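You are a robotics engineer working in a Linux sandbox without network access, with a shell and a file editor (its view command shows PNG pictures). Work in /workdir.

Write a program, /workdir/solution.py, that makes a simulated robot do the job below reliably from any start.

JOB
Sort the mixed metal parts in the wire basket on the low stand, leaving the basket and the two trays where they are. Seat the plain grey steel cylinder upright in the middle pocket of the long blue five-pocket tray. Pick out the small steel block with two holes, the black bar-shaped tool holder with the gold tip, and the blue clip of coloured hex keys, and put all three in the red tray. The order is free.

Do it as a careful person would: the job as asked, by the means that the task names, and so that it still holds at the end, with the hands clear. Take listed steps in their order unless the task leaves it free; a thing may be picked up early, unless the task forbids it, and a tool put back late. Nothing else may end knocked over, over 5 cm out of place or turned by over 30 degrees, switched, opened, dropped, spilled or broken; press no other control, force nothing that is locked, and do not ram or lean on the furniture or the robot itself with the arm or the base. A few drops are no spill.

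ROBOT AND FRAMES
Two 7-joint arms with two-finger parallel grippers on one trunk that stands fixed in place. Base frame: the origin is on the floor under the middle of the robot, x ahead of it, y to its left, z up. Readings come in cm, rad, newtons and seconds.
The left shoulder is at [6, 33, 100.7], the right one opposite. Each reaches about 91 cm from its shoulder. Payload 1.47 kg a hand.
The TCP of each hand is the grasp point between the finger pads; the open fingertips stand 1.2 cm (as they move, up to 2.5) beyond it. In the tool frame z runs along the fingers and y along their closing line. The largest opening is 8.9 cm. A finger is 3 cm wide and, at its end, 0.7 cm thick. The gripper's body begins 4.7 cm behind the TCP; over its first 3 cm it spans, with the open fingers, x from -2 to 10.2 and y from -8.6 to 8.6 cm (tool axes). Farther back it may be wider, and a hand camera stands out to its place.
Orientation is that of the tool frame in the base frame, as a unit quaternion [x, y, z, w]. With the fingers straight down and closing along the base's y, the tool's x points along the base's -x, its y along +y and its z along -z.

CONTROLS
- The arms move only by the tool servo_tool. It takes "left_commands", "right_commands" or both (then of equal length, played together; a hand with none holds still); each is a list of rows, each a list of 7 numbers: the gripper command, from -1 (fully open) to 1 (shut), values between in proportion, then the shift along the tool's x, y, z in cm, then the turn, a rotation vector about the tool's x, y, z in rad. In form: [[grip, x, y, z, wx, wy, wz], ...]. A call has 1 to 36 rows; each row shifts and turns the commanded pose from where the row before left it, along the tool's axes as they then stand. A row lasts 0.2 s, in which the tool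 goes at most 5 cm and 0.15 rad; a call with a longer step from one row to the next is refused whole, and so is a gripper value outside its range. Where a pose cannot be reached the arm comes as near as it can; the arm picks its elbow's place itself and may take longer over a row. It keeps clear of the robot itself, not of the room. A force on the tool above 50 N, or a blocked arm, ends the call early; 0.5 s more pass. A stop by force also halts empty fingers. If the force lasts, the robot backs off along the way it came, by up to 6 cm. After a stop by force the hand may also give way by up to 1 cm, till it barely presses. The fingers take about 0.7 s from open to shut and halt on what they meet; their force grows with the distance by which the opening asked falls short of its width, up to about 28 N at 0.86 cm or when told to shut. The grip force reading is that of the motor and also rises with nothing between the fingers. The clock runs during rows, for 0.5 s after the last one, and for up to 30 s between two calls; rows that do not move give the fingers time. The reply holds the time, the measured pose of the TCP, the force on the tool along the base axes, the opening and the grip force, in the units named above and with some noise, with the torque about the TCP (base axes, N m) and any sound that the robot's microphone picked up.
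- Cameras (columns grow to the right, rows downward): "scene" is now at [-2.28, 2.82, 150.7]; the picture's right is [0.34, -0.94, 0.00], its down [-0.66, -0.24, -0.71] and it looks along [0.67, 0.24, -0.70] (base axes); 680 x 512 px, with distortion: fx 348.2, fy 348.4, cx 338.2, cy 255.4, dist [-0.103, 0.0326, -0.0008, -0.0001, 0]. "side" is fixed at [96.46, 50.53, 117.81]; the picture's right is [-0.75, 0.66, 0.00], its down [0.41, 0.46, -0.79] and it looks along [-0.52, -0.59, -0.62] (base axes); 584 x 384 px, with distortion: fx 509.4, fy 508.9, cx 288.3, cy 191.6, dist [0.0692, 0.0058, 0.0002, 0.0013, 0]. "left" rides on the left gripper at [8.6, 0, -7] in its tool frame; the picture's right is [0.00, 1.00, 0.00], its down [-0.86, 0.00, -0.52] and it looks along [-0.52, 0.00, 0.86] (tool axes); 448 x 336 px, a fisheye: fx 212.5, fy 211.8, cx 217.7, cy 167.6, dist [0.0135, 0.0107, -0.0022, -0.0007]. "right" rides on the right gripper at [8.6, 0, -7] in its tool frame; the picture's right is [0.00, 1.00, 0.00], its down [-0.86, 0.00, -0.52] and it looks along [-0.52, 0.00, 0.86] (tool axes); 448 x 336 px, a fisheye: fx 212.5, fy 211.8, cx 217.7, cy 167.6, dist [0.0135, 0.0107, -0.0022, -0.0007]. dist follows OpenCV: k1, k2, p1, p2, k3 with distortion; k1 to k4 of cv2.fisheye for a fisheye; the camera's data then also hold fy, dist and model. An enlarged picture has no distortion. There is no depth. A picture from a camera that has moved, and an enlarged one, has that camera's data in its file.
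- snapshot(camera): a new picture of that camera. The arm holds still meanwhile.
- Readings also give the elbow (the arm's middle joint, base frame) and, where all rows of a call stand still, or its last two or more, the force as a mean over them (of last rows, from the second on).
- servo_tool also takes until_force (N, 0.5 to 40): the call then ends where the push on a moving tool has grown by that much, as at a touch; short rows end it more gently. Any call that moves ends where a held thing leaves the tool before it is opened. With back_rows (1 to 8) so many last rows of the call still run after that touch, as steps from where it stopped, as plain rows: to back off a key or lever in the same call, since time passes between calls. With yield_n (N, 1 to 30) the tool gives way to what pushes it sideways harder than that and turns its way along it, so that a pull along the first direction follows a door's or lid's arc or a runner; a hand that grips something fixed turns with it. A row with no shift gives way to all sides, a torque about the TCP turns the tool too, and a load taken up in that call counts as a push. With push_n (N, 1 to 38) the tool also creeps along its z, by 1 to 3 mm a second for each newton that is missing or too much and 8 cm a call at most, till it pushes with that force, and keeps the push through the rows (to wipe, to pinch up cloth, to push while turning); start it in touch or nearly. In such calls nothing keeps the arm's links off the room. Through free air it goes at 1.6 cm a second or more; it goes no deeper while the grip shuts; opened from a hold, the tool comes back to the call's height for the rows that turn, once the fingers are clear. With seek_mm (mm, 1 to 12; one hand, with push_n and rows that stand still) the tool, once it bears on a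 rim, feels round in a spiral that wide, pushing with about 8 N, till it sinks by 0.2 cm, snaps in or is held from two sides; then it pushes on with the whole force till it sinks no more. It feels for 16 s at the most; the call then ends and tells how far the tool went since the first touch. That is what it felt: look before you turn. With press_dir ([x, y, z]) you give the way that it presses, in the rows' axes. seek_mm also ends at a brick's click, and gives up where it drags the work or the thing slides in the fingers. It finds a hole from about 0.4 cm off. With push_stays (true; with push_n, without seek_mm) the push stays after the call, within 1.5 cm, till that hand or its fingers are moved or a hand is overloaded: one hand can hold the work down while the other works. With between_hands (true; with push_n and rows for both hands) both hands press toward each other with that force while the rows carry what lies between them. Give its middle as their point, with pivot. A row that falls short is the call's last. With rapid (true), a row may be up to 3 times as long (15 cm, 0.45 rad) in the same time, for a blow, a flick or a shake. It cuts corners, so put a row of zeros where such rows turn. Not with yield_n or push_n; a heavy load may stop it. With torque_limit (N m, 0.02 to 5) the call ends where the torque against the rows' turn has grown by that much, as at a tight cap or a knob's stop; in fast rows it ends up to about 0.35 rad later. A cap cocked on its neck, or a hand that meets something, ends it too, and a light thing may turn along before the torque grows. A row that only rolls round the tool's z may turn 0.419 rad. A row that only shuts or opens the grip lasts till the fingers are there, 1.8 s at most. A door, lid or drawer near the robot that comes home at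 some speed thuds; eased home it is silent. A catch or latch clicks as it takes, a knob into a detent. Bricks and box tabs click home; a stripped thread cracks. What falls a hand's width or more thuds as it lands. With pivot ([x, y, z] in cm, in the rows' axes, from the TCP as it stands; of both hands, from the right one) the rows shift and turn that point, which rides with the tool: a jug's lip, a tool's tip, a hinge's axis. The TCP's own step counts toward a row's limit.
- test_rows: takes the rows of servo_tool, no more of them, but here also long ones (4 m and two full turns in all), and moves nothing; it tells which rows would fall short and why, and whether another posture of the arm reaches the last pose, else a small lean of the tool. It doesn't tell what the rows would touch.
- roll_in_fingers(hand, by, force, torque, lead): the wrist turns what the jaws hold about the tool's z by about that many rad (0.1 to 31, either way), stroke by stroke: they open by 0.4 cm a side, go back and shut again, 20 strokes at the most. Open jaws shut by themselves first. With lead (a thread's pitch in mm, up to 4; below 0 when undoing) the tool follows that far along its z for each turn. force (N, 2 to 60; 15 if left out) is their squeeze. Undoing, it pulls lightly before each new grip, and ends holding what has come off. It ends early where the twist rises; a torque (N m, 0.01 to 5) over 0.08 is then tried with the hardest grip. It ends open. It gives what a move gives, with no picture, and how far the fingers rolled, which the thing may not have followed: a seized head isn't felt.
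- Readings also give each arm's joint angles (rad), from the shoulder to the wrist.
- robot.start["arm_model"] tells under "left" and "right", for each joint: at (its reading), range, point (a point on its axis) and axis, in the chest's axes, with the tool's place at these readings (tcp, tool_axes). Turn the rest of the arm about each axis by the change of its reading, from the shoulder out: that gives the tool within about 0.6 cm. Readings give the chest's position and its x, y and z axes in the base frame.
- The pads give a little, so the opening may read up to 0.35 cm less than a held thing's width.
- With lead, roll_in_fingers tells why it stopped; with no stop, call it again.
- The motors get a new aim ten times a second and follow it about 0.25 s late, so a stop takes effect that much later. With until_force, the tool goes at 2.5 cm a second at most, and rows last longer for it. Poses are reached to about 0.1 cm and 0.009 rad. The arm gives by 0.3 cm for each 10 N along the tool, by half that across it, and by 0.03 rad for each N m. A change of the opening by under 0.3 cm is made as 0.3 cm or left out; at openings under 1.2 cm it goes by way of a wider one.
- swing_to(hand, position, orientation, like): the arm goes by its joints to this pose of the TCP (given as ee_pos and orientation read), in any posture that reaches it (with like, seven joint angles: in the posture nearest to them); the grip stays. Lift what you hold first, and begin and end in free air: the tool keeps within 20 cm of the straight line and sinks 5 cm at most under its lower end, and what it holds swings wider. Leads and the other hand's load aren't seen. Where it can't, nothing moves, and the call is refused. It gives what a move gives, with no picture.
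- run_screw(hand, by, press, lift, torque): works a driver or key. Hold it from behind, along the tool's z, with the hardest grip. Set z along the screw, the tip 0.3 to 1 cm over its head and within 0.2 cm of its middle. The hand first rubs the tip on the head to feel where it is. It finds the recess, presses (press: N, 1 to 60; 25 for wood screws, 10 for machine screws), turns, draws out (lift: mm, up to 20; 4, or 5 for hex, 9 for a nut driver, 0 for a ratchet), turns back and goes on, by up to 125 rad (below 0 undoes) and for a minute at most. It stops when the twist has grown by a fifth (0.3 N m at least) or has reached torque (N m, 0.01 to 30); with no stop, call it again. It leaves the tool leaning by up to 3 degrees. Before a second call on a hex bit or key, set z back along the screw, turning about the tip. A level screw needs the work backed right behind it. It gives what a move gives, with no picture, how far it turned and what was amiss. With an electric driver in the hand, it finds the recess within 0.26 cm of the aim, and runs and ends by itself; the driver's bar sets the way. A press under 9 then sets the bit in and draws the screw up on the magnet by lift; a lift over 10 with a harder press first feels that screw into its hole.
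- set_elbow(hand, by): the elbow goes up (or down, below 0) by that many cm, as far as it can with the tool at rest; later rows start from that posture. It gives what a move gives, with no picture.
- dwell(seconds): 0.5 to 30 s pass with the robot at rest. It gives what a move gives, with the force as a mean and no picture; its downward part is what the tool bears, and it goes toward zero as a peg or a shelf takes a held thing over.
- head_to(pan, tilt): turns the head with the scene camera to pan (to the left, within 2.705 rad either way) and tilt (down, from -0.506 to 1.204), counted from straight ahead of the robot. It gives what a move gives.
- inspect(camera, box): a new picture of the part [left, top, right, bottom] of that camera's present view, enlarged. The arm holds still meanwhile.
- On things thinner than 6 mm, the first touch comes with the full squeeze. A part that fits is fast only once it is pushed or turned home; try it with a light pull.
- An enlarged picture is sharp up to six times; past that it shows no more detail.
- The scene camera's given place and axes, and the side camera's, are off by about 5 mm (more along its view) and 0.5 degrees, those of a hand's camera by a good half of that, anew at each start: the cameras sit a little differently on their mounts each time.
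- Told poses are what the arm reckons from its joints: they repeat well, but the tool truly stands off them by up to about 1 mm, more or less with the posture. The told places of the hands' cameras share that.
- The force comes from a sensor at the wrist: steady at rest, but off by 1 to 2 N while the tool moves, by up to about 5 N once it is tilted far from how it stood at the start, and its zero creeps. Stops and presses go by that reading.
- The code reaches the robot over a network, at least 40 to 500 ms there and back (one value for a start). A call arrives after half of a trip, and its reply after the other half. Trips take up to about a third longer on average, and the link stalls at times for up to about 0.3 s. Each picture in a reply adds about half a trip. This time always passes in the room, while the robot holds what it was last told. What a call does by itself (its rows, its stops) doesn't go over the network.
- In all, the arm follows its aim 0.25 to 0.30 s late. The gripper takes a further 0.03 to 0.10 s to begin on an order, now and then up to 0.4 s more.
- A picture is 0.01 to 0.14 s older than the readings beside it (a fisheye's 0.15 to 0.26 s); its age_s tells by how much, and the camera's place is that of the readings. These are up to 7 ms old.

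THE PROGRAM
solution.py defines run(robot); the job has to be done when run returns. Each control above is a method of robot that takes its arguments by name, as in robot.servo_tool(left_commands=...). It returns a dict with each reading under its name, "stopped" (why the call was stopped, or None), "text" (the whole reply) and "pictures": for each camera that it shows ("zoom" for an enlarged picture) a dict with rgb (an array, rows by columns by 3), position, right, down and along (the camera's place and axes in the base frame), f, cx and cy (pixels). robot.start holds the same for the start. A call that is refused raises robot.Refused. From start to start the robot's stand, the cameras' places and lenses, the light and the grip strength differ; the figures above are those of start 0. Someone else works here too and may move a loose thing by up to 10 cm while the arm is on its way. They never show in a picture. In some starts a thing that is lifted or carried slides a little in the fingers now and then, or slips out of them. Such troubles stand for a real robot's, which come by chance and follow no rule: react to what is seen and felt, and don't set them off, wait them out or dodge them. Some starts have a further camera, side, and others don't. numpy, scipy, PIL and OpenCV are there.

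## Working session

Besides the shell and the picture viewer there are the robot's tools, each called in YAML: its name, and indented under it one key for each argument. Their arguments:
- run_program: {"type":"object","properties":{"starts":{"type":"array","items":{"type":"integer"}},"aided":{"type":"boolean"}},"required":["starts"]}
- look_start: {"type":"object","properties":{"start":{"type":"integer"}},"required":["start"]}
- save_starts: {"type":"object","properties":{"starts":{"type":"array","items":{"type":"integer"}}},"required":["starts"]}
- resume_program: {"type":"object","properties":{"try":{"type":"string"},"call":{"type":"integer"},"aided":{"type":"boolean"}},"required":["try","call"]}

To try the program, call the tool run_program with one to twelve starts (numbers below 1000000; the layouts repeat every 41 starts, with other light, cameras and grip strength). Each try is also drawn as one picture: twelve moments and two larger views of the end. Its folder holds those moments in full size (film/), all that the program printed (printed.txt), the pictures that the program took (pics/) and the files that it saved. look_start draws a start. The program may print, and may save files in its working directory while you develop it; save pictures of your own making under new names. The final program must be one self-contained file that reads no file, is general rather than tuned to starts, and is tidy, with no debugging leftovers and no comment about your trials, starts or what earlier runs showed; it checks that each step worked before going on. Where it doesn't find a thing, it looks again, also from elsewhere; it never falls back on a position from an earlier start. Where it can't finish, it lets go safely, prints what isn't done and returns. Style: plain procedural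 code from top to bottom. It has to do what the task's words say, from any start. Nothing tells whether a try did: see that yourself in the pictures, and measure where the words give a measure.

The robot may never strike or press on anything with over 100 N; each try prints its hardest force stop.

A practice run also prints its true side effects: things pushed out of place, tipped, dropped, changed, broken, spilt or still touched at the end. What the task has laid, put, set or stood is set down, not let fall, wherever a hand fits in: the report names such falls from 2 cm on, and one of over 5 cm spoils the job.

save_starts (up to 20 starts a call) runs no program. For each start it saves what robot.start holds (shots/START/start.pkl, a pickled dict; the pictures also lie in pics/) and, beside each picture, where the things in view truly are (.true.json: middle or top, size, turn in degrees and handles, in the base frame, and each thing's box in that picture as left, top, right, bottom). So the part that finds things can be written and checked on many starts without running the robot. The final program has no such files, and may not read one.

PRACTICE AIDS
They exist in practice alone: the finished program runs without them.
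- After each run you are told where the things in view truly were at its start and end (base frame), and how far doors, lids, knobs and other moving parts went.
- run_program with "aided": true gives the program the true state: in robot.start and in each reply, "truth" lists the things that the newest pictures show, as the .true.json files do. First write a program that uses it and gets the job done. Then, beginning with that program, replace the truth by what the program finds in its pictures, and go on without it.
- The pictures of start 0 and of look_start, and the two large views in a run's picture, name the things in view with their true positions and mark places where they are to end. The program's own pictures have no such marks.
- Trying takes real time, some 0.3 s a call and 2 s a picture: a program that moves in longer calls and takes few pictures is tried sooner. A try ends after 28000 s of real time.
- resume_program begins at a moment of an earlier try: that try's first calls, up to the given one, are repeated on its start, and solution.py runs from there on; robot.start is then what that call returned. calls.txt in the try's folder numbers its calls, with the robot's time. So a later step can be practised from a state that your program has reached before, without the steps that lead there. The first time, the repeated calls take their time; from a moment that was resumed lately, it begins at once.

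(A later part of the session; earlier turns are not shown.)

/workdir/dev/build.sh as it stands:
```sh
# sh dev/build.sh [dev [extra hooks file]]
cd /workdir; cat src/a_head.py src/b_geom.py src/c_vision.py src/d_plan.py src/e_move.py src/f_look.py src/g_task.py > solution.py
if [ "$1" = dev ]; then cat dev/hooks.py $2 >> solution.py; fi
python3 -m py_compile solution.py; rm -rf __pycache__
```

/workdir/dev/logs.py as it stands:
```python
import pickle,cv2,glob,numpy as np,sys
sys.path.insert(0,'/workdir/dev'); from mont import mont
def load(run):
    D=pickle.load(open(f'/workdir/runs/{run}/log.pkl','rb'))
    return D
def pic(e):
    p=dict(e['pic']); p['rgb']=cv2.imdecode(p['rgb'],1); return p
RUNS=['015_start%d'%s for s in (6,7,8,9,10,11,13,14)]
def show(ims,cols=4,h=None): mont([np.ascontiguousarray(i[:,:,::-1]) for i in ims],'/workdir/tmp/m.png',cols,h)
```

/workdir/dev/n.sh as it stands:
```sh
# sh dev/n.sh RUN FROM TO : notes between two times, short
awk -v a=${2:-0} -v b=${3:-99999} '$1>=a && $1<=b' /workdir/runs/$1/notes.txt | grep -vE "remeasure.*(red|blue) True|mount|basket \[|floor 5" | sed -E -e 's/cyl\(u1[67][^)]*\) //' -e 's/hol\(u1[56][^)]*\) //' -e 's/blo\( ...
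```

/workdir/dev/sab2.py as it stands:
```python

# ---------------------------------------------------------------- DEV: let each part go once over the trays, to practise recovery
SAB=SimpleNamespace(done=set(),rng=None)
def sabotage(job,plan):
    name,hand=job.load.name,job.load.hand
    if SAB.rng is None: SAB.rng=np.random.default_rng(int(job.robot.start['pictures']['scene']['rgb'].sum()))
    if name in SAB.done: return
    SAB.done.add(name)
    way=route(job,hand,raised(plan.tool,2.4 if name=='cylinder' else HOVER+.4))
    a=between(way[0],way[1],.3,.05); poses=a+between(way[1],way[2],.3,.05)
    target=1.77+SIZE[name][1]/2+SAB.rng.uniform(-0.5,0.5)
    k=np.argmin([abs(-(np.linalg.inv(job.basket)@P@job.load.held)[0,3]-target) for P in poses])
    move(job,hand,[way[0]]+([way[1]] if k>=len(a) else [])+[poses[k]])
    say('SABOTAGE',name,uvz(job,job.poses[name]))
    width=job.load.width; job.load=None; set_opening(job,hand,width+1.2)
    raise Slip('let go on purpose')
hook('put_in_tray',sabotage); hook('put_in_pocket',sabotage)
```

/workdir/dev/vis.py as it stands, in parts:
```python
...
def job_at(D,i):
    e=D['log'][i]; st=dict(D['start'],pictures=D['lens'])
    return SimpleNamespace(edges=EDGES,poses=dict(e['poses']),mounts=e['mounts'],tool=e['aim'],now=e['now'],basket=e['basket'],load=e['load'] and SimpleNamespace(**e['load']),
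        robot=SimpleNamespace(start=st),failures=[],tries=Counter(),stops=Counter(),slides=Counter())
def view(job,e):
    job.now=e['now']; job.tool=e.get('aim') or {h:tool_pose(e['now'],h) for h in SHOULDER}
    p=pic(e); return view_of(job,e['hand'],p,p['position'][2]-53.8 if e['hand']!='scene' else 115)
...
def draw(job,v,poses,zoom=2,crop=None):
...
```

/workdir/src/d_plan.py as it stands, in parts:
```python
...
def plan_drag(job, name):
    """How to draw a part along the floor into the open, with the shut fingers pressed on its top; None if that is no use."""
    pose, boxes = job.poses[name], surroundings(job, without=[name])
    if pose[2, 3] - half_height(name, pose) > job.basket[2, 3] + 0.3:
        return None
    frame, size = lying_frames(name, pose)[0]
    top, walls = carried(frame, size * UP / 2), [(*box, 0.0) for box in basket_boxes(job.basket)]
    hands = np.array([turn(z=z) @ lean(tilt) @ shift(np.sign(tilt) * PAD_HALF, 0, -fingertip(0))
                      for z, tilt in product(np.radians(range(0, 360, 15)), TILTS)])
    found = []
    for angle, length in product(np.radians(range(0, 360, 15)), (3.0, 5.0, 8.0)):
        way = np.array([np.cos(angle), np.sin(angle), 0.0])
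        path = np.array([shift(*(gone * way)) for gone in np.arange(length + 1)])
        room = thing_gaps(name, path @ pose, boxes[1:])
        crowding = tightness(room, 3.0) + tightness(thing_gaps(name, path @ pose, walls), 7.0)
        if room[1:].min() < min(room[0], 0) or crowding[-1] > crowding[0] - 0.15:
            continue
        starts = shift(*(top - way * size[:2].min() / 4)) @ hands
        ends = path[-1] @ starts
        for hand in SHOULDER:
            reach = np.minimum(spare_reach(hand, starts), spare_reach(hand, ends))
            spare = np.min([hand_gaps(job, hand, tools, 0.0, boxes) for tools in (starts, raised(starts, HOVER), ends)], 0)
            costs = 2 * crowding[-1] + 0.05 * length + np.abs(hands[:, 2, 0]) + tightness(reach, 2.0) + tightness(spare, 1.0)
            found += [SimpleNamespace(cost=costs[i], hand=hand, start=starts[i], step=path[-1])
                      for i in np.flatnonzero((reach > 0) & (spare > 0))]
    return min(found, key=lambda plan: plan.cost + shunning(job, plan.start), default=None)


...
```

```bash
cd /workdir && export OMP_NUM_THREADS=1 && sed -i 's/path @ pose, walls), 7.0)/path @ pose, walls), 12.0)/; s/crowding\[0\] - 0.15/crowding[0] - 0.1/' src/d_plan.py && (timeout 570 python3 dev/fuzz.py 128 36 > tmp/a.txt 2>&1 & (python3 dev/fuzz.py 112 1; timeout 550 python3 dev/fuzz.py 164 34) > tmp/b.txt 2>&1; wait); cat tmp/a.txt tmp/b.txt | sed -E 's/ z[0-9.]+//g' | grep -E "BAD|drag|wrist"; cat tmp/a.txt tmp/b.txt | wc -l
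```

```text
ok  129 B keys (u10.6 v13.0 az-45 t0)  ldrag(-3,-4 t35 1s) lrelay0.3 rfinal0.9 -0.05  10s
ok  130 C keys (u8.1 v9.8 az-45 t0)  ldrag(0,-3 t27 1s) lrelay0.2 rfinal1.8  1.30  10s
ok  131 D keys (u8.1 v12.8 az-45 t0)  ldrag(0,-8 t35 1s) lrelay0.1 rfinal0.5 -0.48  10s
ok  132 A block (u11.8 v0.6 az52 t0)  ldrag(-2,2 t0 3s) rfinal0.6 -0.25  8s
ok  137 B holder (u23.0 v-3.4 az45 t0)  rdrag(-5,-0 t-30 1s) lrelay0.3 rfinal1.7  2.54  20s
BAD 140 A cylinder (u21.2 v13.9 az-41 t0)  NOWAY 5s
BAD 146 C keys (u11.4 v13.9 az-45 t0)  NOWAY 3s
ok  147 D keys (u9.3 v12.6 az-45 t0)  ldrag(-1,-5 t35 0s) lrelay0.1 rfinal0.5 -0.53  11s
ok  154 C holder (u21.3 v-8.4 az45 t0)  ldrag(-2,4 t-20 2s) lrelay0.3 rfinal1.8  2.92  19s
ok  155 D holder (u23.5 v-0.4 az28 t0)  ldrag(-7,-4 t-30 2s) lrelay0.3 rfinal1.4  2.28  22s
ok  159 D cylinder (u16.4 v11.6 az-68 t0)  [wrist -0.36] lfinal0.6  0.70  4s
ok  160 A keys (u8.1 v10.7 az-45 t0)  ldrag(0,-5 t-20 1s) lrelay0.1 rfinal0.4 -0.70  11s
BAD 162 C keys (u14.2 v12.4 az-45 t0)  ldrag(3,1 t-30 1s) ldrag(-8,-0 t-30 0s) NOWAY 10s
ok  112 A keys (u9.7 v12.4 az-42 t0)  ldrag(-1,-5 t35 1s) lrelay0.1 rfinal0.4 -0.70  11s
ok  169 B holder (u22.8 v-5.1 az45 t0)  rdrag(-3,1 t-30 1s) lrelay0.5 rfinal1.7  2.54  19s
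ok  176 A keys (u8.6 v10.2 az-45 t0)  ldrag(0,-8 t-20 1s) lrelay0.1 rfinal0.4 -0.65  11s
ok  177 B keys (u8.6 v9.4 az-45 t0)  ldrag(0,-8 t19 1s) lrelay0.2 rfinal0.9 -0.11  11s
ok  178 C keys (u13.6 v12.4 az-52 t0)  ldrag(-5,-1 t-30 1s) ldrag(0,-5 t-30 1s) lrelay0.2 rfinal1.8  1.29  14s
ok  182 C block (u12.9 v-5.8 az31 t0)  ldrag(-3,1 t8 3s) rfinal0.8  1.00  8s
ok  183 D block (u4.1 v-3.2 az45 t0)  rdrag(3,1 t0 3s) rfinal0.6 -0.35  8s
ok  185 B holder (u21.6 v-0.5 az33 t0)  ldrag(-4,-3 t-20 2s) lrelay0.3 rfinal1.7  2.54  21s
BAD 188 A cylinder (u23.5 v11.7 az-38 t0)  NOWAY 5s
ok  194 C keys (u8.5 v11.9 az-45 t0)  ldrag(0,-8 t-30 1s) lrelay0.1 rfinal1.8  1.30  10s
ok  196 A block (u4.7 v-5.3 az45 t0)  ldrag(2,3 t0 2s) rfinal0.5 -0.47  7s
ok  197 B block (u4.6 v-4.2 az45 t0)  rdrag(3,1 t8 2s) rfinal0.8 -0.17  7s
71
```

```bash
cd /workdir && sh dev/build.sh dev dev/sab2.py
```

```text
(no output)
```

run_program:
  starts: [41,42,43,44,47,51]
  aided: true

```text
start 41: the program ran to its end; ended at 797 s after 330 calls; force stops 0; side effects: none; picture: runs/026_start41/film.png
truly, at the start (base frame, cm): steel blank middle [60.6, 20.7, 56.8], turned 135.0 degrees; blue tray third pocket top [67.9, 2.7, 54.2], turned -135.0 degrees; spare chuck jaw middle [56.4, 2.3, 54.7], turned 135.0 degrees; reject tray middle [75.0, -4.2, 55.8], turned -135.0 degrees; turning tool holder middle [55.0, 13.7, 55.0], turned 135.0 degrees; hex key set middle [66.2, 12.3, 55.2], turned 135.0 degrees; bright parts basket middle [67.0, 3.1, 64.1], turned 135.0 degrees; pocket tray middle [67.9, 2.7, 54.6], turned -135.0 degrees; stand mat middle [64.7, 9.9, 52.7], its own corners [[102.7, 5.3, 53.1], [62.6, 44.7, 48.4], [29.8, 11.5, 47.6], [69.1, -27.8,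 53.1]], 96% lying open
truly, at the end (base frame, cm): steel blank middle [68.4, 2.5, 57.2], turned 142.0 degrees; blue tray third pocket top [68.3, 2.5, 54.2], turned -136.0 degrees; spare chuck jaw middle [74.1, -9.0, 55.1], turned 135.0 degrees; reject tray middle [75.0, -4.0, 55.8], turned -135.0 degrees; turning tool holder middle [74.1, -5.5, 55.2], turned -45.0 degrees; hex key set middle [75.2, -0.3, 55.6], turned 45.0 degrees
Trouble: let go on purpose
Trouble: let go on purpose
Trouble: let go on purpose
Trouble: let go on purpose
All four parts are in their places.

start 42: the program ran to its end; ended at 2529 s after 881 calls; force stops 0; side effects: none; picture: runs/026_start42/film.png
truly, at the start (base frame, cm): steel blank middle [67.7, 13.7, 56.8], turned 135.0 degrees; blue tray third pocket top [75.0, -4.3, 54.2], turned -135.0 degrees; spare chuck jaw middle [63.4, -4.7, 54.7], turned 135.0 degrees; reject tray middle [82.0, -11.3, 55.8], turned -135.0 degrees; turning tool holder middle [62.1, 6.7, 55.0], turned 135.0 degrees; hex key set middle [73.3, 5.2, 55.2], turned 135.0 degrees; bright parts basket middle [74.0, -4.0, 64.1], turned 135.0 degrees; pocket tray middle [75.0, -4.3, 54.6], turned -135.0 degrees; stand mat middle [71.8, 2.9, 52.7], its own corners [[109.8, -1.8, 53.1], [69.7, 37.7, 48.4], [36.8, 4.4, 47.6], [76.1, -34.9, 53.1]], 96% lying open
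truly, at the end (base frame, cm): steel blank middle [77.2, -6.4, 57.2], turned -172.0 degrees; blue tray third pocket top [77.2, -6.3, 54.2], turned -136.0 degrees; spare chuck jaw middle [79.7, -14.6, 55.1], turned -51.0 degrees; reject tray middle [82.1, -11.5, 55.8], turned -136.0 degrees; turning tool holder middle [82.5, -9.1, 55.2], turned 143.0 degrees; hex key set middle [72.8, 5.0, 55.6], turned -142.0 degrees
Trouble: let go on purpose
Trouble: the hex key clip is not where it was
Trouble: the hex key clip has slid in the fingers
Trouble: the hex key clip is not where it was
Trouble: the hex key clip has slid in the fingers
Trouble: let go on purpose
Trouble: let go on purpose
Trouble: let go on purpose
Trouble: the steel cylinder has slipped from the fingers
Trouble: the hex key clip has slid in the fingers
Trouble: the hex key clip has slid in the fingers
Trouble: the hex key clip has slid in the fingers
Trouble: the hex key clip has slid in the fingers
Trouble: the hex key clip has slipped from the fingers
Trouble: the hex key clip has slid in the fingers
Not in place: hex key clip

start 43: the program ran to its end; ended at 3811 s after 1247 calls; force stops 0; side effects: none; picture: runs/026_start43/film.png
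truly, at the start (base frame, cm): steel blank middle [67.7, 20.7, 56.8], turned 135.0 degrees; blue tray third pocket top [75.0, 2.7, 54.2], turned -135.0 degrees; spare chuck jaw middle [63.4, 2.3, 54.7], turned 135.0 degrees; reject tray middle [82.0, -4.2, 55.8], turned -135.0 degrees; turning tool holder middle [62.1, 13.7, 55.0], turned 135.0 degrees; hex key set middle [73.3, 12.3, 55.2], turned 135.0 degrees; stand mat middle [71.8, 9.9, 52.7], its own corners [[109.8, 5.3, 53.1], [69.7, 44.7, 48.4], [36.8, 11.5, 47.6], [76.1, -27.8, 53.1]], 96% lying open; bright parts basket middle [74.0, 3.1, 64.1], turned 135.0 degrees; pocket tray middle [75.0, 2.7, 54.6], turned -135.0 degrees
truly, at the end (base frame, cm): steel blank middle [75.0, -0.2, 57.2], turned 131.0 degrees; blue tray third pocket top [74.9, 1.1, 54.2], turned -136.0 degrees; spare chuck jaw middle [66.9, 2.7, 55.1], turned -56.0 degrees; reject tray middle [82.2, -4.2, 55.8], turned -135.0 degrees; turning tool holder middle [81.9, -6.2, 55.4], turned 127.0 degrees; hex key set middle [83.1, -1.6, 56.0], turned -137.0 degrees
Trouble: let go on purpose
Trouble: the hex key clip is not where it was
Trouble: the hex key clip has slid in the fingers
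Trouble: the hex key clip has slid in the fingers
Trouble: the steel block has slipped from the fingers
Trouble: the right wrist would come too near the basket
Trouble: the right wrist would come too near the basket
Trouble: let go on purpose
Trouble: there is no way to move the tool holder
Trouble: there is no way to move the tool holder
Trouble: there is no way to move the tool holder
Trouble: there is no way to move the tool holder
Trouble: let go on purpose
Trouble: there is no way to move the steel cylinder
Trouble: there is no way to move the steel cylinder
Trouble: there is no way to move the steel cylinder
Trouble: there is no way to move the steel cylinder
Trouble: there is no way to move the steel cylinder
Trouble: the hex key clip is not where it was
Trouble: the hex key clip has slipped from the fingers
Trouble: the right wrist would come too near the basket
Trouble: let go on purpose
Trouble: the steel block has slipped from the fingers
Trouble: the steel block has slipped from the fingers
Trouble: there is no way to move the steel cylinder
Trouble: there is no way to move the steel cylinder
Trouble: there is no way to move the steel cylinder
Trouble: there is no way to move the steel cylinder
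Trouble: there is no way to move the steel cylinder
Trouble: there is no way to move the steel cylinder
Not in place: steel block, steel cylinder

start 44: the program ran to its end; ended at 784 s after 366 calls; force stops 0; side effects: none; picture: runs/026_start44/film.png
truly, at the start (base frame, cm): steel blank middle [64.1, 17.2, 56.8], turned 135.0 degrees; blue tray third pocket top [71.5, -0.8, 54.2], turned -135.0 degrees; spare chuck jaw middle [59.9, -1.2, 54.7], turned 135.0 degrees; reject tray middle [78.5, -7.8, 55.8], turned -135.0 degrees; turning tool holder middle [58.6, 10.2, 55.0], turned 135.0 degrees; hex key set middle [69.8, 8.7, 55.2], turned 135.0 degrees; bright parts basket middle [70.5, -0.5, 64.1], turned 135.0 degrees; pocket tray middle [71.5, -0.8, 54.6], turned -135.0 degrees; stand mat middle [68.3, 6.4, 52.7], its own corners [[106.3, 1.7, 53.1], [66.1, 41.2, 48.4], [33.3, 7.9, 47.6], [72.6, -31.3, 53.1]], 96% lying open
truly, at the end (base frame, cm): steel blank middle [72.7, -1.9, 57.2], turned 142.0 degrees; blue tray third pocket top [72.7, -1.9, 54.2], turned -129.0 degrees; spare chuck jaw middle [77.2, -12.9, 55.1], turned -45.0 degrees; reject tray middle [78.4, -7.7, 55.8], turned -135.0 degrees; turning tool holder middle [77.5, -9.2, 55.2], turned -48.0 degrees; hex key set middle [78.6, -4.0, 55.6], turned -135.0 degrees
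Trouble: let go on purpose
Trouble: let go on purpose
Trouble: the steel block has slipped from the fingers
Trouble: let go on purpose
Trouble: let go on purpose
All four parts are in their places.

start 47: the program ran to its end; ended at 957 s after 437 calls; force stops 0; side effects: none; picture: runs/026_start47/film.png
truly, at the start (base frame, cm): steel blank middle [67.7, 20.7, 56.8], turned 135.0 degrees; blue tray third pocket top [75.0, 2.7, 54.2], turned -135.0 degrees; spare chuck jaw middle [63.4, 2.3, 54.7], turned 135.0 degrees; reject tray middle [82.0, -4.2, 55.8], turned -135.0 degrees; turning tool holder middle [62.1, 13.7, 55.0], turned 135.0 degrees; hex key set middle [73.3, 12.3, 55.2], turned 135.0 degrees; bright parts basket middle [74.0, 3.1, 64.1], turned 135.0 degrees; pocket tray middle [75.0, 2.7, 54.6], turned -135.0 degrees
truly, at the end (base frame, cm): steel blank middle [75.7, 0.2, 57.2], turned 150.0 degrees; blue tray third pocket top [75.7, 0.3, 54.2], turned -131.0 degrees; spare chuck jaw middle [81.0, -9.7, 55.1], turned 136.0 degrees; reject tray middle [82.1, -4.3, 55.8], turned -134.0 degrees; turning tool holder middle [81.3, -6.1, 55.2], turned -54.0 degrees; hex key set middle [82.2, -0.8, 55.6], turned -134.0 degrees
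Trouble: let go on purpose
Trouble: let go on purpose
Trouble: let go on purpose
Trouble: let go on purpose
All four parts are in their places.

start 51: the program ran to its end; ended at 1125 s after 505 calls; force stops 0; side effects: none; picture: runs/026_start51/film.png
truly, at the start (base frame, cm): steel blank middle [67.7, 20.7, 56.8], turned 135.0 degrees; blue tray third pocket top [75.0, 2.7, 54.2], turned -135.0 degrees; spare chuck jaw middle [63.4, 2.3, 54.7], turned 135.0 degrees; reject tray middle [82.0, -4.2, 55.8], turned -135.0 degrees; turning tool holder middle [62.1, 13.7, 55.0], turned 135.0 degrees; hex key set middle [73.3, 12.3, 55.2], turned 135.0 degrees; bright parts basket middle [74.0, 3.1, 64.1], turned 135.0 degrees; pocket tray middle [75.0, 2.7, 54.6], turned -135.0 degrees; stand mat middle [71.8, 9.9, 52.7], its own corners [[109.8, 5.3, 53.1], [69.7, 44.7, 48.4], [36.8, 11.5, 47.6], [76.1, -27.8, 53.1]], 96% lying open
truly, at the end (base frame, cm): steel blank middle [76.3, 1.1, 57.2], turned 159.0 degrees; blue tray third pocket top [76.3, 1.1, 54.2], turned -139.0 degrees; spare chuck jaw middle [80.7, -9.7, 55.1], turned 135.0 degrees; reject tray middle [82.0, -4.2, 55.8], turned -135.0 degrees; turning tool holder middle [81.2, -5.9, 55.4], turned 128.0 degrees; hex key set middle [82.2, -0.7, 55.6], turned -135.0 degrees
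Trouble: the hex key clip has slipped from the fingers
Trouble: let go on purpose
Trouble: let go on purpose
Trouble: the steel block has slipped from the fingers
Trouble: the steel block has slipped from the fingers
Trouble: let go on purpose
Trouble: let go on purpose
All four parts are in their places.
```

```bash
cd /workdir && sh dev/n.sh 026_start42 | grep -vE "^ *[0-9.]+ survey" | awk '$1<900 || $1>1500' | head -90 | cut -c1-150
```

```text
 53.7 blu(u-0.9 v0.1 az45) red(u-10.8 v0.4 az45) key(u7.0 v5.9 z1.4 az135 t0) 
 71.8 blu(u-0.9 v0.4 az45) red(u-10.8 v0.5 az45) key(u7.0 v6.0 z1.4 az135 t0) 
 71.8 PLAN keys left relay cost 0.45 pick (u7.3 v6.0 z3.6 az-45 t15) place (u8.6 v5.8 z3.6 az15 t15) drop 0.0 3s
 102.0 remeasure #17 keys True 0.67 **[ 1.01 -1.2 -0.07] a-1 t0/0
 109.1 load #18 keys shift 0.03 swing 0 e0.09
 115.6 load #19 keys shift 0.06 swing 0 e0.06
 115.6 aim cost 0.10 of inf (u8.7 v5.7 z3.6 az15 t15) drop 0.0
 124.3 lower 0.02
 144.6 blu(u-0.9 v0.4 az45) red(u-10.8 v0.5 az45) key(u8.5 v6.2 z1.4 az-165 t0) 
 144.6 PLAN keys right final cost -0.09 pick (u10.8 v2.2 z3.7 az15 t35) place (u-10.6 v-1.6 z4.1 az45 t35) drop 0.0 3s
 167.6 remeasure #24 keys True 0.67 **[-1.12 -0.31 -0.07] a0 t0/0
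 174.9 load #25 keys shift 0.12 swing 0 e0.07
 178.4 SABOTAGE keys (u3.5 v5.4 z8.6 az-157 t-0)
 180.0 PRINT Trouble: let go on purpose | 
 249.0 blu(u-0.9 v0.4 az45) red(u-10.8 v0.5 az45) key(u7.1 v5.4 z1.8 az-145 t-0) 
 249.0 PLAN keys right final cost -0.31 pick (u7.9 v0.9 z3.8 az35 t35) place (u-10.2 v-1.6 z4.2 az49 t35) drop 0.0 3s
 290.1 remeasure #38 keys False 0.27 **[ 1.04 0.98 -0.07] a3 t0/90
 290.1 PRINT Trouble: the hex key clip is not where it was | 
 360.5 blu(u-0.9 v0.4 az45) red(u-10.8 v0.5 az45) key(u7.1 v5.5 z1.8 az-145 t-0) 
 360.5 PLAN keys right final cost 0.17 pick (u7.7 v2.0 z4.8 az35 t35) place (u-9.9 v-0.4 z5.2 az45 t35) drop 0.0 4s
 403.2 remeasure #51 keys True 0.26 **[-0.82 -0.62 -0.07] a-1 t0/90
 410.4 load #52 keys shift 1.94 swing 8 **[-0.28 -0.19 0.99] a-1 t8/90
 416.1 lower 0.00
 419.7 PRINT Trouble: the hex key clip has slid in the fingers | 
 487.8 blu(u-0.9 v0.4 az45) red(u-10.8 v0.5 az45) key(u7.2 v5.4 z1.8 az-144 t0) 
 487.8 PLAN keys right final cost 0.17 pick (u8.1 v-0.4 z3.8 az36 t31) place (u-10.3 v-2.8 z4.2 az49 t31) drop 0.0 3s
 523.6 remeasure #65 keys False 0.27 **[ 1.18 1.01 -0.07] a2 t0/90
 523.6 PRINT Trouble: the hex key clip is not where it was | 
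 589.1 blu(u-0.9 v0.4 az45) red(u-10.8 v0.5 az45) key(u7.2 v5.4 z1.8 az-145 t0) 
 589.1 PLAN keys right final cost 0.36 pick (u7.8 v1.6 z4.8 az35 t35) place (u-9.9 v-0.8 z5.2 az45 t35) drop 0.0 3s
 626.0 remeasure #78 keys True 0.27 **[-0.58 -0.63 -0.07] a-0 t0/90
 633.4 load #79 keys shift 1.80 swing 5 **[-0.39 -0.27 1.2 ] a0 t5/90
 639.0 lower 0.12
 642.6 PRINT Trouble: the hex key clip has slid in the fingers | 
 706.1 blu(u-0.9 v0.4 az45) red(u-10.8 v0.5 az45) key(u7.1 v5.4 z1.8 az-144 t-0) 
 706.1 PLAN block right relay cost 0.61 pick (u7.0 v-7.9 z3.3 az45 t0) place (u10.0 v-4.3 z3.3 az45 t-0) drop 0.0 2s
 744.4 remeasure #92 block True 0.49 **[-1.65 -1.64 -0.07] a-0 t0/0
 751.4 load #93 block shift 0.01 swing 0 e0.08
 756.8 load #94 block shift 0.04 swing 0 e0.17
 756.8 aim cost 0.18 of inf (u10.0 v-4.2 z3.3 az45 t-0) drop 0.0
 765.2 lower -0.00
 823.0 blu(u-0.9 v0.4 az45) red(u-10.8 v0.5 az45) key(u7.1 v5.4 z1.8 az-144 t-0) blo(u10.1 v-4.2 z0.9 az45 t0)
 823.0 PLAN block right final cost -0.16 pick (u10.1 v-4.8 z3.2 az45 t23) place (u-11.8 v-5.1 z3.6 az45 t23) drop 0.0 2s
 859.5 remeasure #107 block True 0.47 **[ 1.6 1.49 -0.07] a-1 t0/0
 866.5 load #108 block shift 0.01 swing 0 e0.07
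 869.5 SABOTAGE block (u2.6 v-4.4 z8.0 az46 t-0)
 871.1 PRINT Trouble: let go on purpose | 
1553.9 blu(u-3.0 v0.7 az41) red(u-10.7 v0.5 az44) key(u7.3 v5.5 z1.8 az-144 t0) hol[1.8 1.3 1. ]-0 blo[-3.8 -0.7 0.9]0
1553.9 PLAN cylinder right final cost 0.80 pick (u17.1 v7.3 z5.2 az45 t31) place (u-2.5 v0.5 z5.6 az-20 t31) drop 0.0 1s
1588.1 remeasure #205 cylinder True 0.24 **[-0.01 -1.46 -0.07] a0 t0/0
1596.1 load #206 cylinder shift 0.06 swing 0 e0.04
1599.8 SABOTAGE cylinder (u3.8 v3.3 z10.1 az-93 t-0)
1602.2 PRINT Trouble: let go on purpose | 
1671.6 blu(u-3.9 v0.6 az43) red(u-11.1 v0.5 az43) cyl(u1.1 v3.3 z3.3 az-6 t-66) key(u7.6 v5.5 z1.8 az-145 t-0) hol[1.8 1.3 1. ]-0 blo[-3.8 -0.6 0.9]0
1671.6 PLAN cylinder left relay cost 1.43 pick (u1.8 v3.4 z4.0 az-51 t45) place (u15.7 v2.5 z4.4 az-105 t-37) drop 0.0 1s
1712.9 remeasure #219 cylinder True 0.42 **[-0.17 0.35 -1.7 ] a0 t24/70
1712.9 !! [('the left forearm leant on something, up to 17 N', '')]
1716.5 !! [('the left forearm leant on something, up to 16 N', '')]
1719.8 load #220 cylinder shift 0.64 swing 7 **[ 0.05 -0.08 -0.18] a0 t20/71
1730.6 load #221 cylinder shift 1.16 swing 13 **[ 0.04 0.15 -0.01] a0 t39/150
1730.6 aim cost 3.15 of inf (u15.1 v1.5 z3.9 az-105 t-37) drop 0.0
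1738.6 lower 0.17
1806.6 blu(u-3.7 v0.6 az44) red(u-10.9 v0.4 az44) cyl(u14.5 v0.7 z3.0 az-49 t0) key(u7.8 v5.4 z1.8 az-145 t0) hol[1.8 1.3 1. ]-0 blo[-3.8 -0.6 0.9]0
1806.6 PLAN cylinder right final cost 0.89 pick (u14.5 v-0.5 z5.2 az45 t27) place (u-2.6 v0.1 z5.6 az-21 t27) drop 0.0 2s
1844.9 remeasure #234 cylinder True 0.18 **[-0.16 -1.67 -0.07] a0 t0/180
1852.1 load #235 cylinder shift 0.08 swing 0 **[ 0.05 0.05 -0.15] a0 t0/180
1852.1 STOP stopped in row 4 (right hand): the held thing left the tool; the commanded pose is now the measured one
1854.8 PRINT Trouble: the steel cylinder has slipped from the fingers
1875.0 blu(u-3.7 v0.6 az44) red(u-10.9 v0.4 az43) cyl(u14.5 v1.0 z3.0 az-44 t0) key(u7.6 v5.3 z2.2 az36 t-2) hol[1.8 1.3 1. ]-0 blo[-3.8 -0.6 0.9]0
1875.0 PLAN cylinder right final cost 0.91 pick (u14.0 v0.6 z5.2 az90 t35) place (u-3.2 v0.4 z5.6 az-26 t35) drop 0.0 2s
1896.3 remeasure #240 cylinder True 0.18 **[ 1.19 -1.14 -0.07] a0 t0/180
1903.2 load #241 cylinder shift 0.00 swing 0 **[ 0. 0.06 -0.06] a0 t0/180
1912.1 load #243 cylinder shift 0.10 swing 0 **[-0.02 -0.04 -0.14] a0 t0/180
1912.1 aim cost 0.02 of 3.00 (u-3.4 v0.3 z5.6 az-26 t35) drop 0.0
1918.2 lower 0.01
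1980.7 blu(u-3.8 v0.6 az44) red(u-11.0 v0.4 az44) cyl(u-3.8 v0.5 z3.4 az-42 t0) key(u7.7 v5.4 z1.8 az-145 t0) hol[1.8 1.3 1. ]0 blo[-3.8 -0.6 0.9]0
1980.7 PLAN keys right final cost 6.82 pick (u8.2 v2.4 z4.3 az35 t35) place (u-10.0 v-0.1 z6.7 az44 t35) drop 0.0 4s
2023.0 remeasure #256 keys True 0.26 **[-0.87 -0.69 -0.07] a1 t0/90
2030.0 load #257 keys shift 2.27 swing 10 **[-0.3 -0.22 1.17] a0 t10/90
2035.9 lower 0.01
2039.5 PRINT Trouble: the hex key clip has slid in the fingers | 
2059.9 blu(u-3.8 v0.6 az44) red(u-11.0 v0.4 az44) cyl(u-3.8 v0.5 z3.4 az-42 t0) key(u7.6 v5.3 z2.1 az36 t-2) hol[1.8 1.3 1. ]-0 blo[-3.8 -0.6 0.9]0
2059.9 PLAN keys right final cost 6.91 pick (u8.4 v0.8 z4.7 az37 t25) place (u-10.0 v-1.7 z6.7 az44 t27) drop 0.0 4s
2083.5 remeasure #262 keys True 0.31 **[-0.68 -0.57 0.33] a1 t2/90
2090.7 load #263 keys shift 1.62 swing 8 **[-0.32 -0.24 1.11] a-1 t9/91
2096.5 lower 0.08
2099.9 PRINT Trouble: the hex key clip has slid in the fingers | 
2169.0 blu(u-3.8 v0.5 az44) red(u-11.0 v0.4 az44) cyl(u-3.9 v0.5 z3.4 az-47 t0) key(u7.8 v5.6 z1.8 az-143 t-0) hol[1.8 1.3 1. ]-0 blo[-3.9 -0.6 0.9]-0
2169.0 PLAN keys right final cost 6.96 pick (u8.1 v2.9 z4.3 az37 t35) place (u-10.1 v0.3 z6.7 az44 t35) drop 0.0 4s
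2211.0 remeasure #276 keys True 0.27 **[ 0.61 0.69 -0.07] a2 t0/90
```

```bash
cd /workdir && export OMP_NUM_THREADS=1
cat > tmp/v.py <<'EOF'
exec(open('/workdir/dev/vis.py').read())
ims=[]
for a in sys.argv[2:]:
    run,idx=a.split(':'); D=load(run)
    for i in map(int,idx.split(',')):
        job=job_at(D,i); e=D['log'][i]; v=view(job,e); n=sys.argv[1]
        nx=D['log'][i+1]['poses'] if e['tag']!='survey' else D['log'][i+1]['poses']
        P=e['poses'].get(n); v.rgb=pic(e)['rgb']/255
        im=draw(job,v,{n:P},2,40); ims.append(cv2.resize(im,(int(im.shape[1]*440/im.shape[0]),440)))
show(ims,min(len(ims),4))
EOF
python3 tmp/v.py keys 026_start42:38,40,42,51,52,53,54,56
```

```text
(no output)
```

View /workdir/tmp/m.png

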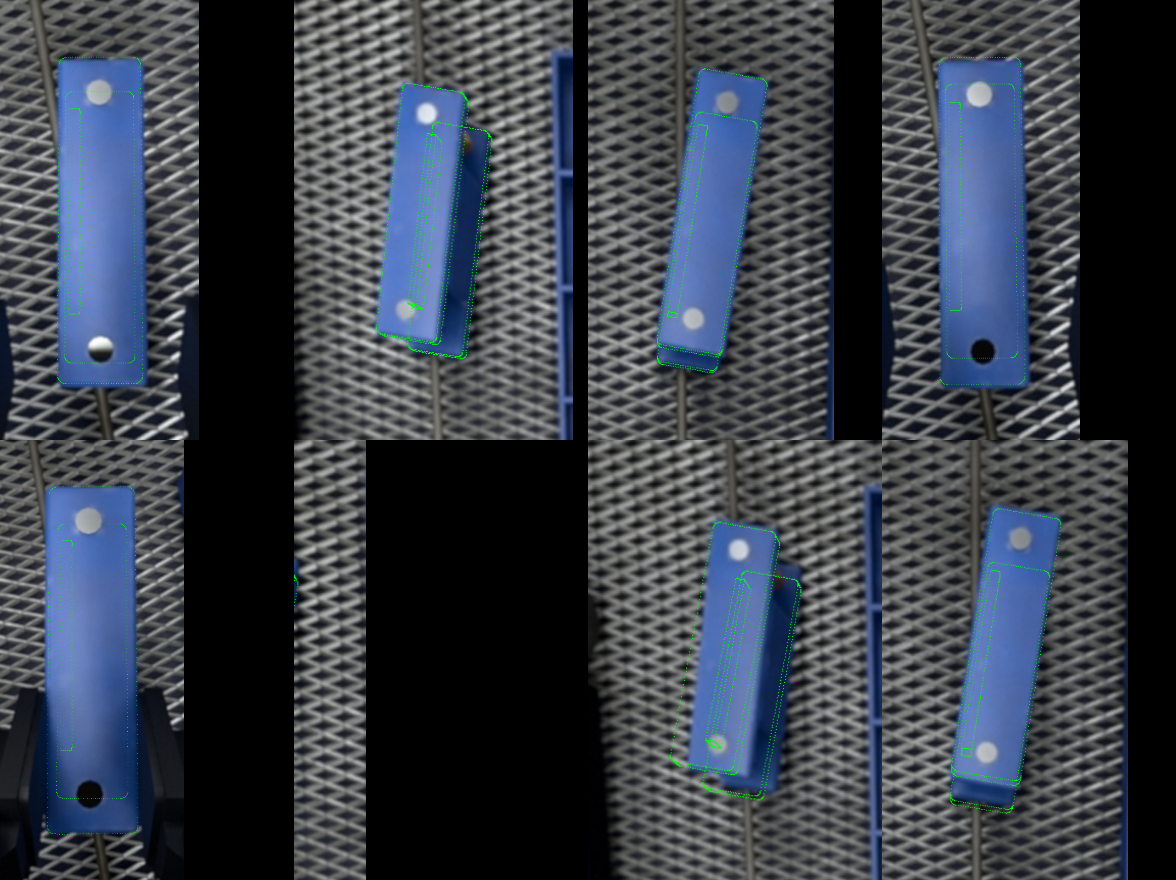

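```bash
cd /workdir && sh dev/n.sh 026_start43 240 2500 | grep -vE "^ *[0-9.]+ survey|aim cost|shift 0.[01]|PLAN .* None" | sed -E 's/red\(u-1[01][^)]*\) //; s/ drop 0.0 [0-9]+s//' | uniq -f1 | cut -c1-140 | head -100
```

```text
 261.4 blu(u-1.3 v0.4 az43) key(u7.2 v3.6 z1.8 az-127 t-0) 
 261.4 PLAN keys right final cost 0.39 pick (u6.4 v-2.2 z3.8 az53 t35) place (u-9.9 v-2.9 z4.2 az45 t35)
 302.5 remeasure #38 keys False 0.28 **[0.78 1.27 0.01] a2 t0/90
 302.5 PRINT Trouble: the hex key clip is not where it was | 
 374.5 blu(u-1.3 v0.4 az43) key(u7.2 v3.6 z1.8 az-127 t-0) 
 374.5 PLAN keys right final cost 0.96 pick (u6.5 v-1.4 z4.8 az53 t35) place (u-9.9 v-2.0 z5.2 az45 t35)
 415.6 remeasure #51 keys True 0.29 **[0.67 1.1 0.01] a2 t0/90
 422.8 load #52 keys shift 2.55 swing 13 **[0.14 0.16 1.24] a-0 t13/90
 428.8 lower 0.03
 432.5 PRINT Trouble: the hex key clip has slid in the fingers | 
 506.8 blu(u-1.3 v0.4 az43) key(u7.4 v3.6 z1.8 az-127 t0) 
 506.8 PLAN keys left relay cost 0.17 pick (u7.3 v3.5 z3.6 az-127 t-10) place (u7.0 v2.8 z3.6 az-135 t-10)
 553.3 remeasure #65 keys True 0.38 **[0.05 0.11 0.01] a-0 t0/90
 573.6 lower 0.07
 596.3 blu(u-1.3 v0.4 az43) key(u6.8 v2.9 z2.4 az-135 t0) 
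 596.3 PLAN keys right final cost 0.45 pick (u7.0 v-3.0 z4.3 az48 t35) place (u-10.0 v-2.9 z4.2 az45 t35)
 618.7 remeasure #72 keys True 0.36 **[1.09 0.79 0.59] a-1 t5/90
 626.1 load #73 keys shift 3.33 swing 9 **[-0.49 -0.29 2.94] a-0 t10/93
 631.7 lower 0.02
 635.5 PRINT Trouble: the hex key clip has slid in the fingers | 
 700.9 blu(u-1.3 v0.4 az43) key(u6.9 v3.0 z1.8 az-135 t-0) 
 700.9 PLAN block left relay cost 1.40 pick (u7.0 v-7.9 z3.3 az45 t0) place (u9.8 v-5.9 z3.3 az-15 t-0)
 742.6 remeasure #86 block True 0.52 **[1.62 1.68 0.01] a-0 t0/0
 748.3 STOP stopped in row 4 (left hand): the held thing left the tool; the commanded pose is now the measured one
 750.0 PRINT Trouble: the steel block has slipped from the fingers
 775.3 blu(u-1.3 v0.4 az43) key(u6.7 v3.0 z2.3 az-135 t1) blo(u7.2 v-8.0 z0.9 az37 t0)
 775.3 PLAN block left relay cost 1.48 pick (u7.2 v-8.2 z3.3 az37 t0) place (u7.2 v-7.5 z3.3 az-45 t-0)
 805.0 remeasure #91 block True 0.49 **[1.72 1.25 0.01] a-4 t0/0
 812.2 load #92 block shift 0.22 swing 0 e0.13
 826.1 lower 0.34
 847.5 blu(u-1.3 v0.4 az43) key(u6.7 v3.0 z2.4 az-135 t0) blo(u7.1 v-7.4 z0.9 az-46 t-0)
 847.5 PLAN block right final cost 0.30 pick (u7.7 v-7.4 z3.3 az-46 t27) place (u-11.3 v-5.2 z3.7 az40 t27)
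 864.1 PRINT Trouble: the right wrist would come too near the basket | 
 929.4 blu(u-1.3 v0.4 az43) key(u6.9 v3.0 z1.8 az-135 t-0) blo(u7.1 v-7.5 z0.9 az-46 t0)
 929.4 PLAN block left relay cost 1.26 pick (u6.9 v-7.5 z3.3 az-46 t0) place (u6.8 v-7.5 z3.3 az-45 t0)
 975.8 remeasure #110 block True 0.39 **[ 1.52 -1.54 0.01] a-2 t0/0
 993.5 lower 0.96
1062.0 blu(u-1.3 v0.4 az43) key(u6.9 v3.1 z1.8 az-135 t-0) blo(u6.8 v-7.4 z0.9 az-46 t0)
1062.0 PLAN block right final cost 0.81 pick (u6.6 v-7.4 z3.3 az-46 t31) place (u-11.4 v-4.3 z3.7 az40 t31)
1099.0 PRINT Trouble: the right wrist would come too near the basket | 
1166.4 blu(u-1.3 v0.4 az43) key(u6.9 v3.1 z1.8 az-135 t-0) blo(u6.8 v-7.5 z0.9 az-45 t0)
1166.4 PLAN block left relay cost 1.26 pick (u6.6 v-7.5 z3.3 az-45 t0) place (u6.8 v-7.5 z3.3 az-45 t-0)
1210.4 remeasure #137 block True 0.41 **[ 1.4 -1.45 0.01] a-4 t0/0
1230.1 lower 0.01
1296.5 blu(u-1.3 v0.4 az43) key(u6.9 v3.1 z1.8 az-135 t-0) blo(u6.9 v-7.6 z0.9 az-44 t0)
1296.5 PLAN holder right final cost 0.20 pick (u16.0 v-3.1 z3.3 az45 t35) place (u-10.3 v-3.5 z3.7 az41 t35)
1337.2 remeasure #152 holder True 0.70 **[-0.71 -0.74 -0.04] a-0 t0/0
1347.9 SABOTAGE holder (u2.7 v-1.1 z7.3 az43 t0)
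1349.6 PRINT Trouble: let go on purpose | 
1421.4 blu(u-1.3 v0.4 az43) key(u6.9 v3.1 z1.8 az-135 t0) hol(u2.5 v-1.2 z1.0 az42 t-0) blo(u6.9 v-7.6 z0.9 az-45 t0)
1421.4 DRAG holder left (u1.6 v-1.6 z4.8 az-45 t15) [0.79 2.89 0. ]
1468.5 remeasure #166 holder True 0.35 **[-0.97 -0.58 -0.04] a-0 t0/0
1474.8 lower -0.09
1545.8 blu(u-1.4 v0.5 az43) key(u6.9 v3.2 z1.8 az-135 t-0) hol(u3.2 v1.7 z1.0 az42 t0) blo(u6.9 v-7.4 z0.9 az-45 t0)
1545.8 PRINT Trouble: there is no way to move the tool holder | 
1647.0 blu(u-1.4 v0.5 az43) key(u6.9 v3.2 z1.8 az-135 t-0) hol(u3.2 v1.8 z1.0 az42 t0) blo(u6.9 v-7.4 z0.9 az-45 t0)
1647.0 PRINT Trouble: there is no way to move the tool holder | 
1750.9 blu(u-1.3 v0.5 az43) key(u6.9 v3.2 z1.8 az-135 t-0) hol(u3.2 v1.7 z1.0 az42 t0) blo(u6.9 v-7.4 z0.9 az-45 t-0)
1750.9 PRINT Trouble: there is no way to move the tool holder | 
1855.3 blu(u-1.3 v0.5 az43) key(u6.9 v3.2 z1.8 az-135 t0) hol(u3.2 v1.8 z1.0 az42 t0) blo(u6.9 v-7.4 z0.9 az-45 t-0)
1855.3 PRINT Trouble: there is no way to move the tool holder | 
1958.8 blu(u-1.3 v0.5 az43) key(u6.9 v3.2 z1.8 az-135 t0) hol(u3.2 v1.7 z1.0 az42 t0) blo(u6.9 v-7.4 z0.9 az-45 t0)
1958.8 PLAN cylinder left final cost 0.65 pick (u17.0 v8.2 z5.2 az45 t27) place (u-1.3 v0.5 z5.6 az9 t27)
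2007.3 remeasure #227 cylinder True 0.10 **[-1.53 1.17 0.01] a0 t0/0
2018.3 SABOTAGE cylinder (u3.9 v2.5 z8.9 az-65 t0)
2019.9 PRINT Trouble: let go on purpose | 
2094.8 blu(u-1.9 v-0.8 az43) cyl(u-2.9 v-1.7 z3.6 az-137 t-72) key(u7.1 v3.2 z1.8 az-135 t-0) hol(u3.2 v1.7 z1.0 az42 t0) blo(u6.9 v-7.5 z0.
2094.8 PRINT Trouble: there is no way to move the steel cylinder | 
2199.5 blu(u-1.9 v-0.8 az43) cyl(u-2.9 v-1.7 z3.6 az-130 t-73) key(u7.1 v3.2 z1.8 az-135 t0) hol(u3.2 v1.7 z1.0 az42 t0) blo(u6.9 v-7.5 z0.9
2199.5 PRINT Trouble: there is no way to move the steel cylinder | 
2306.1 blu(u-1.9 v-0.8 az43) cyl(u-2.9 v-1.7 z3.6 az-131 t-73) key(u7.1 v3.2 z1.8 az-135 t-0) hol(u3.2 v1.7 z1.0 az42 t0) blo(u6.9 v-7.5 z0.
2306.1 PRINT Trouble: there is no way to move the steel cylinder | 
2408.6 blu(u-1.9 v-0.8 az43) cyl(u-2.9 v-1.7 z3.6 az-127 t-74) key(u7.1 v3.2 z1.8 az-135 t-0) hol(u3.2 v1.7 z1.0 az42 t0) blo(u6.9 v-7.5 z0.
2408.6 PRINT Trouble: there is no way to move the steel cylinder | 
```

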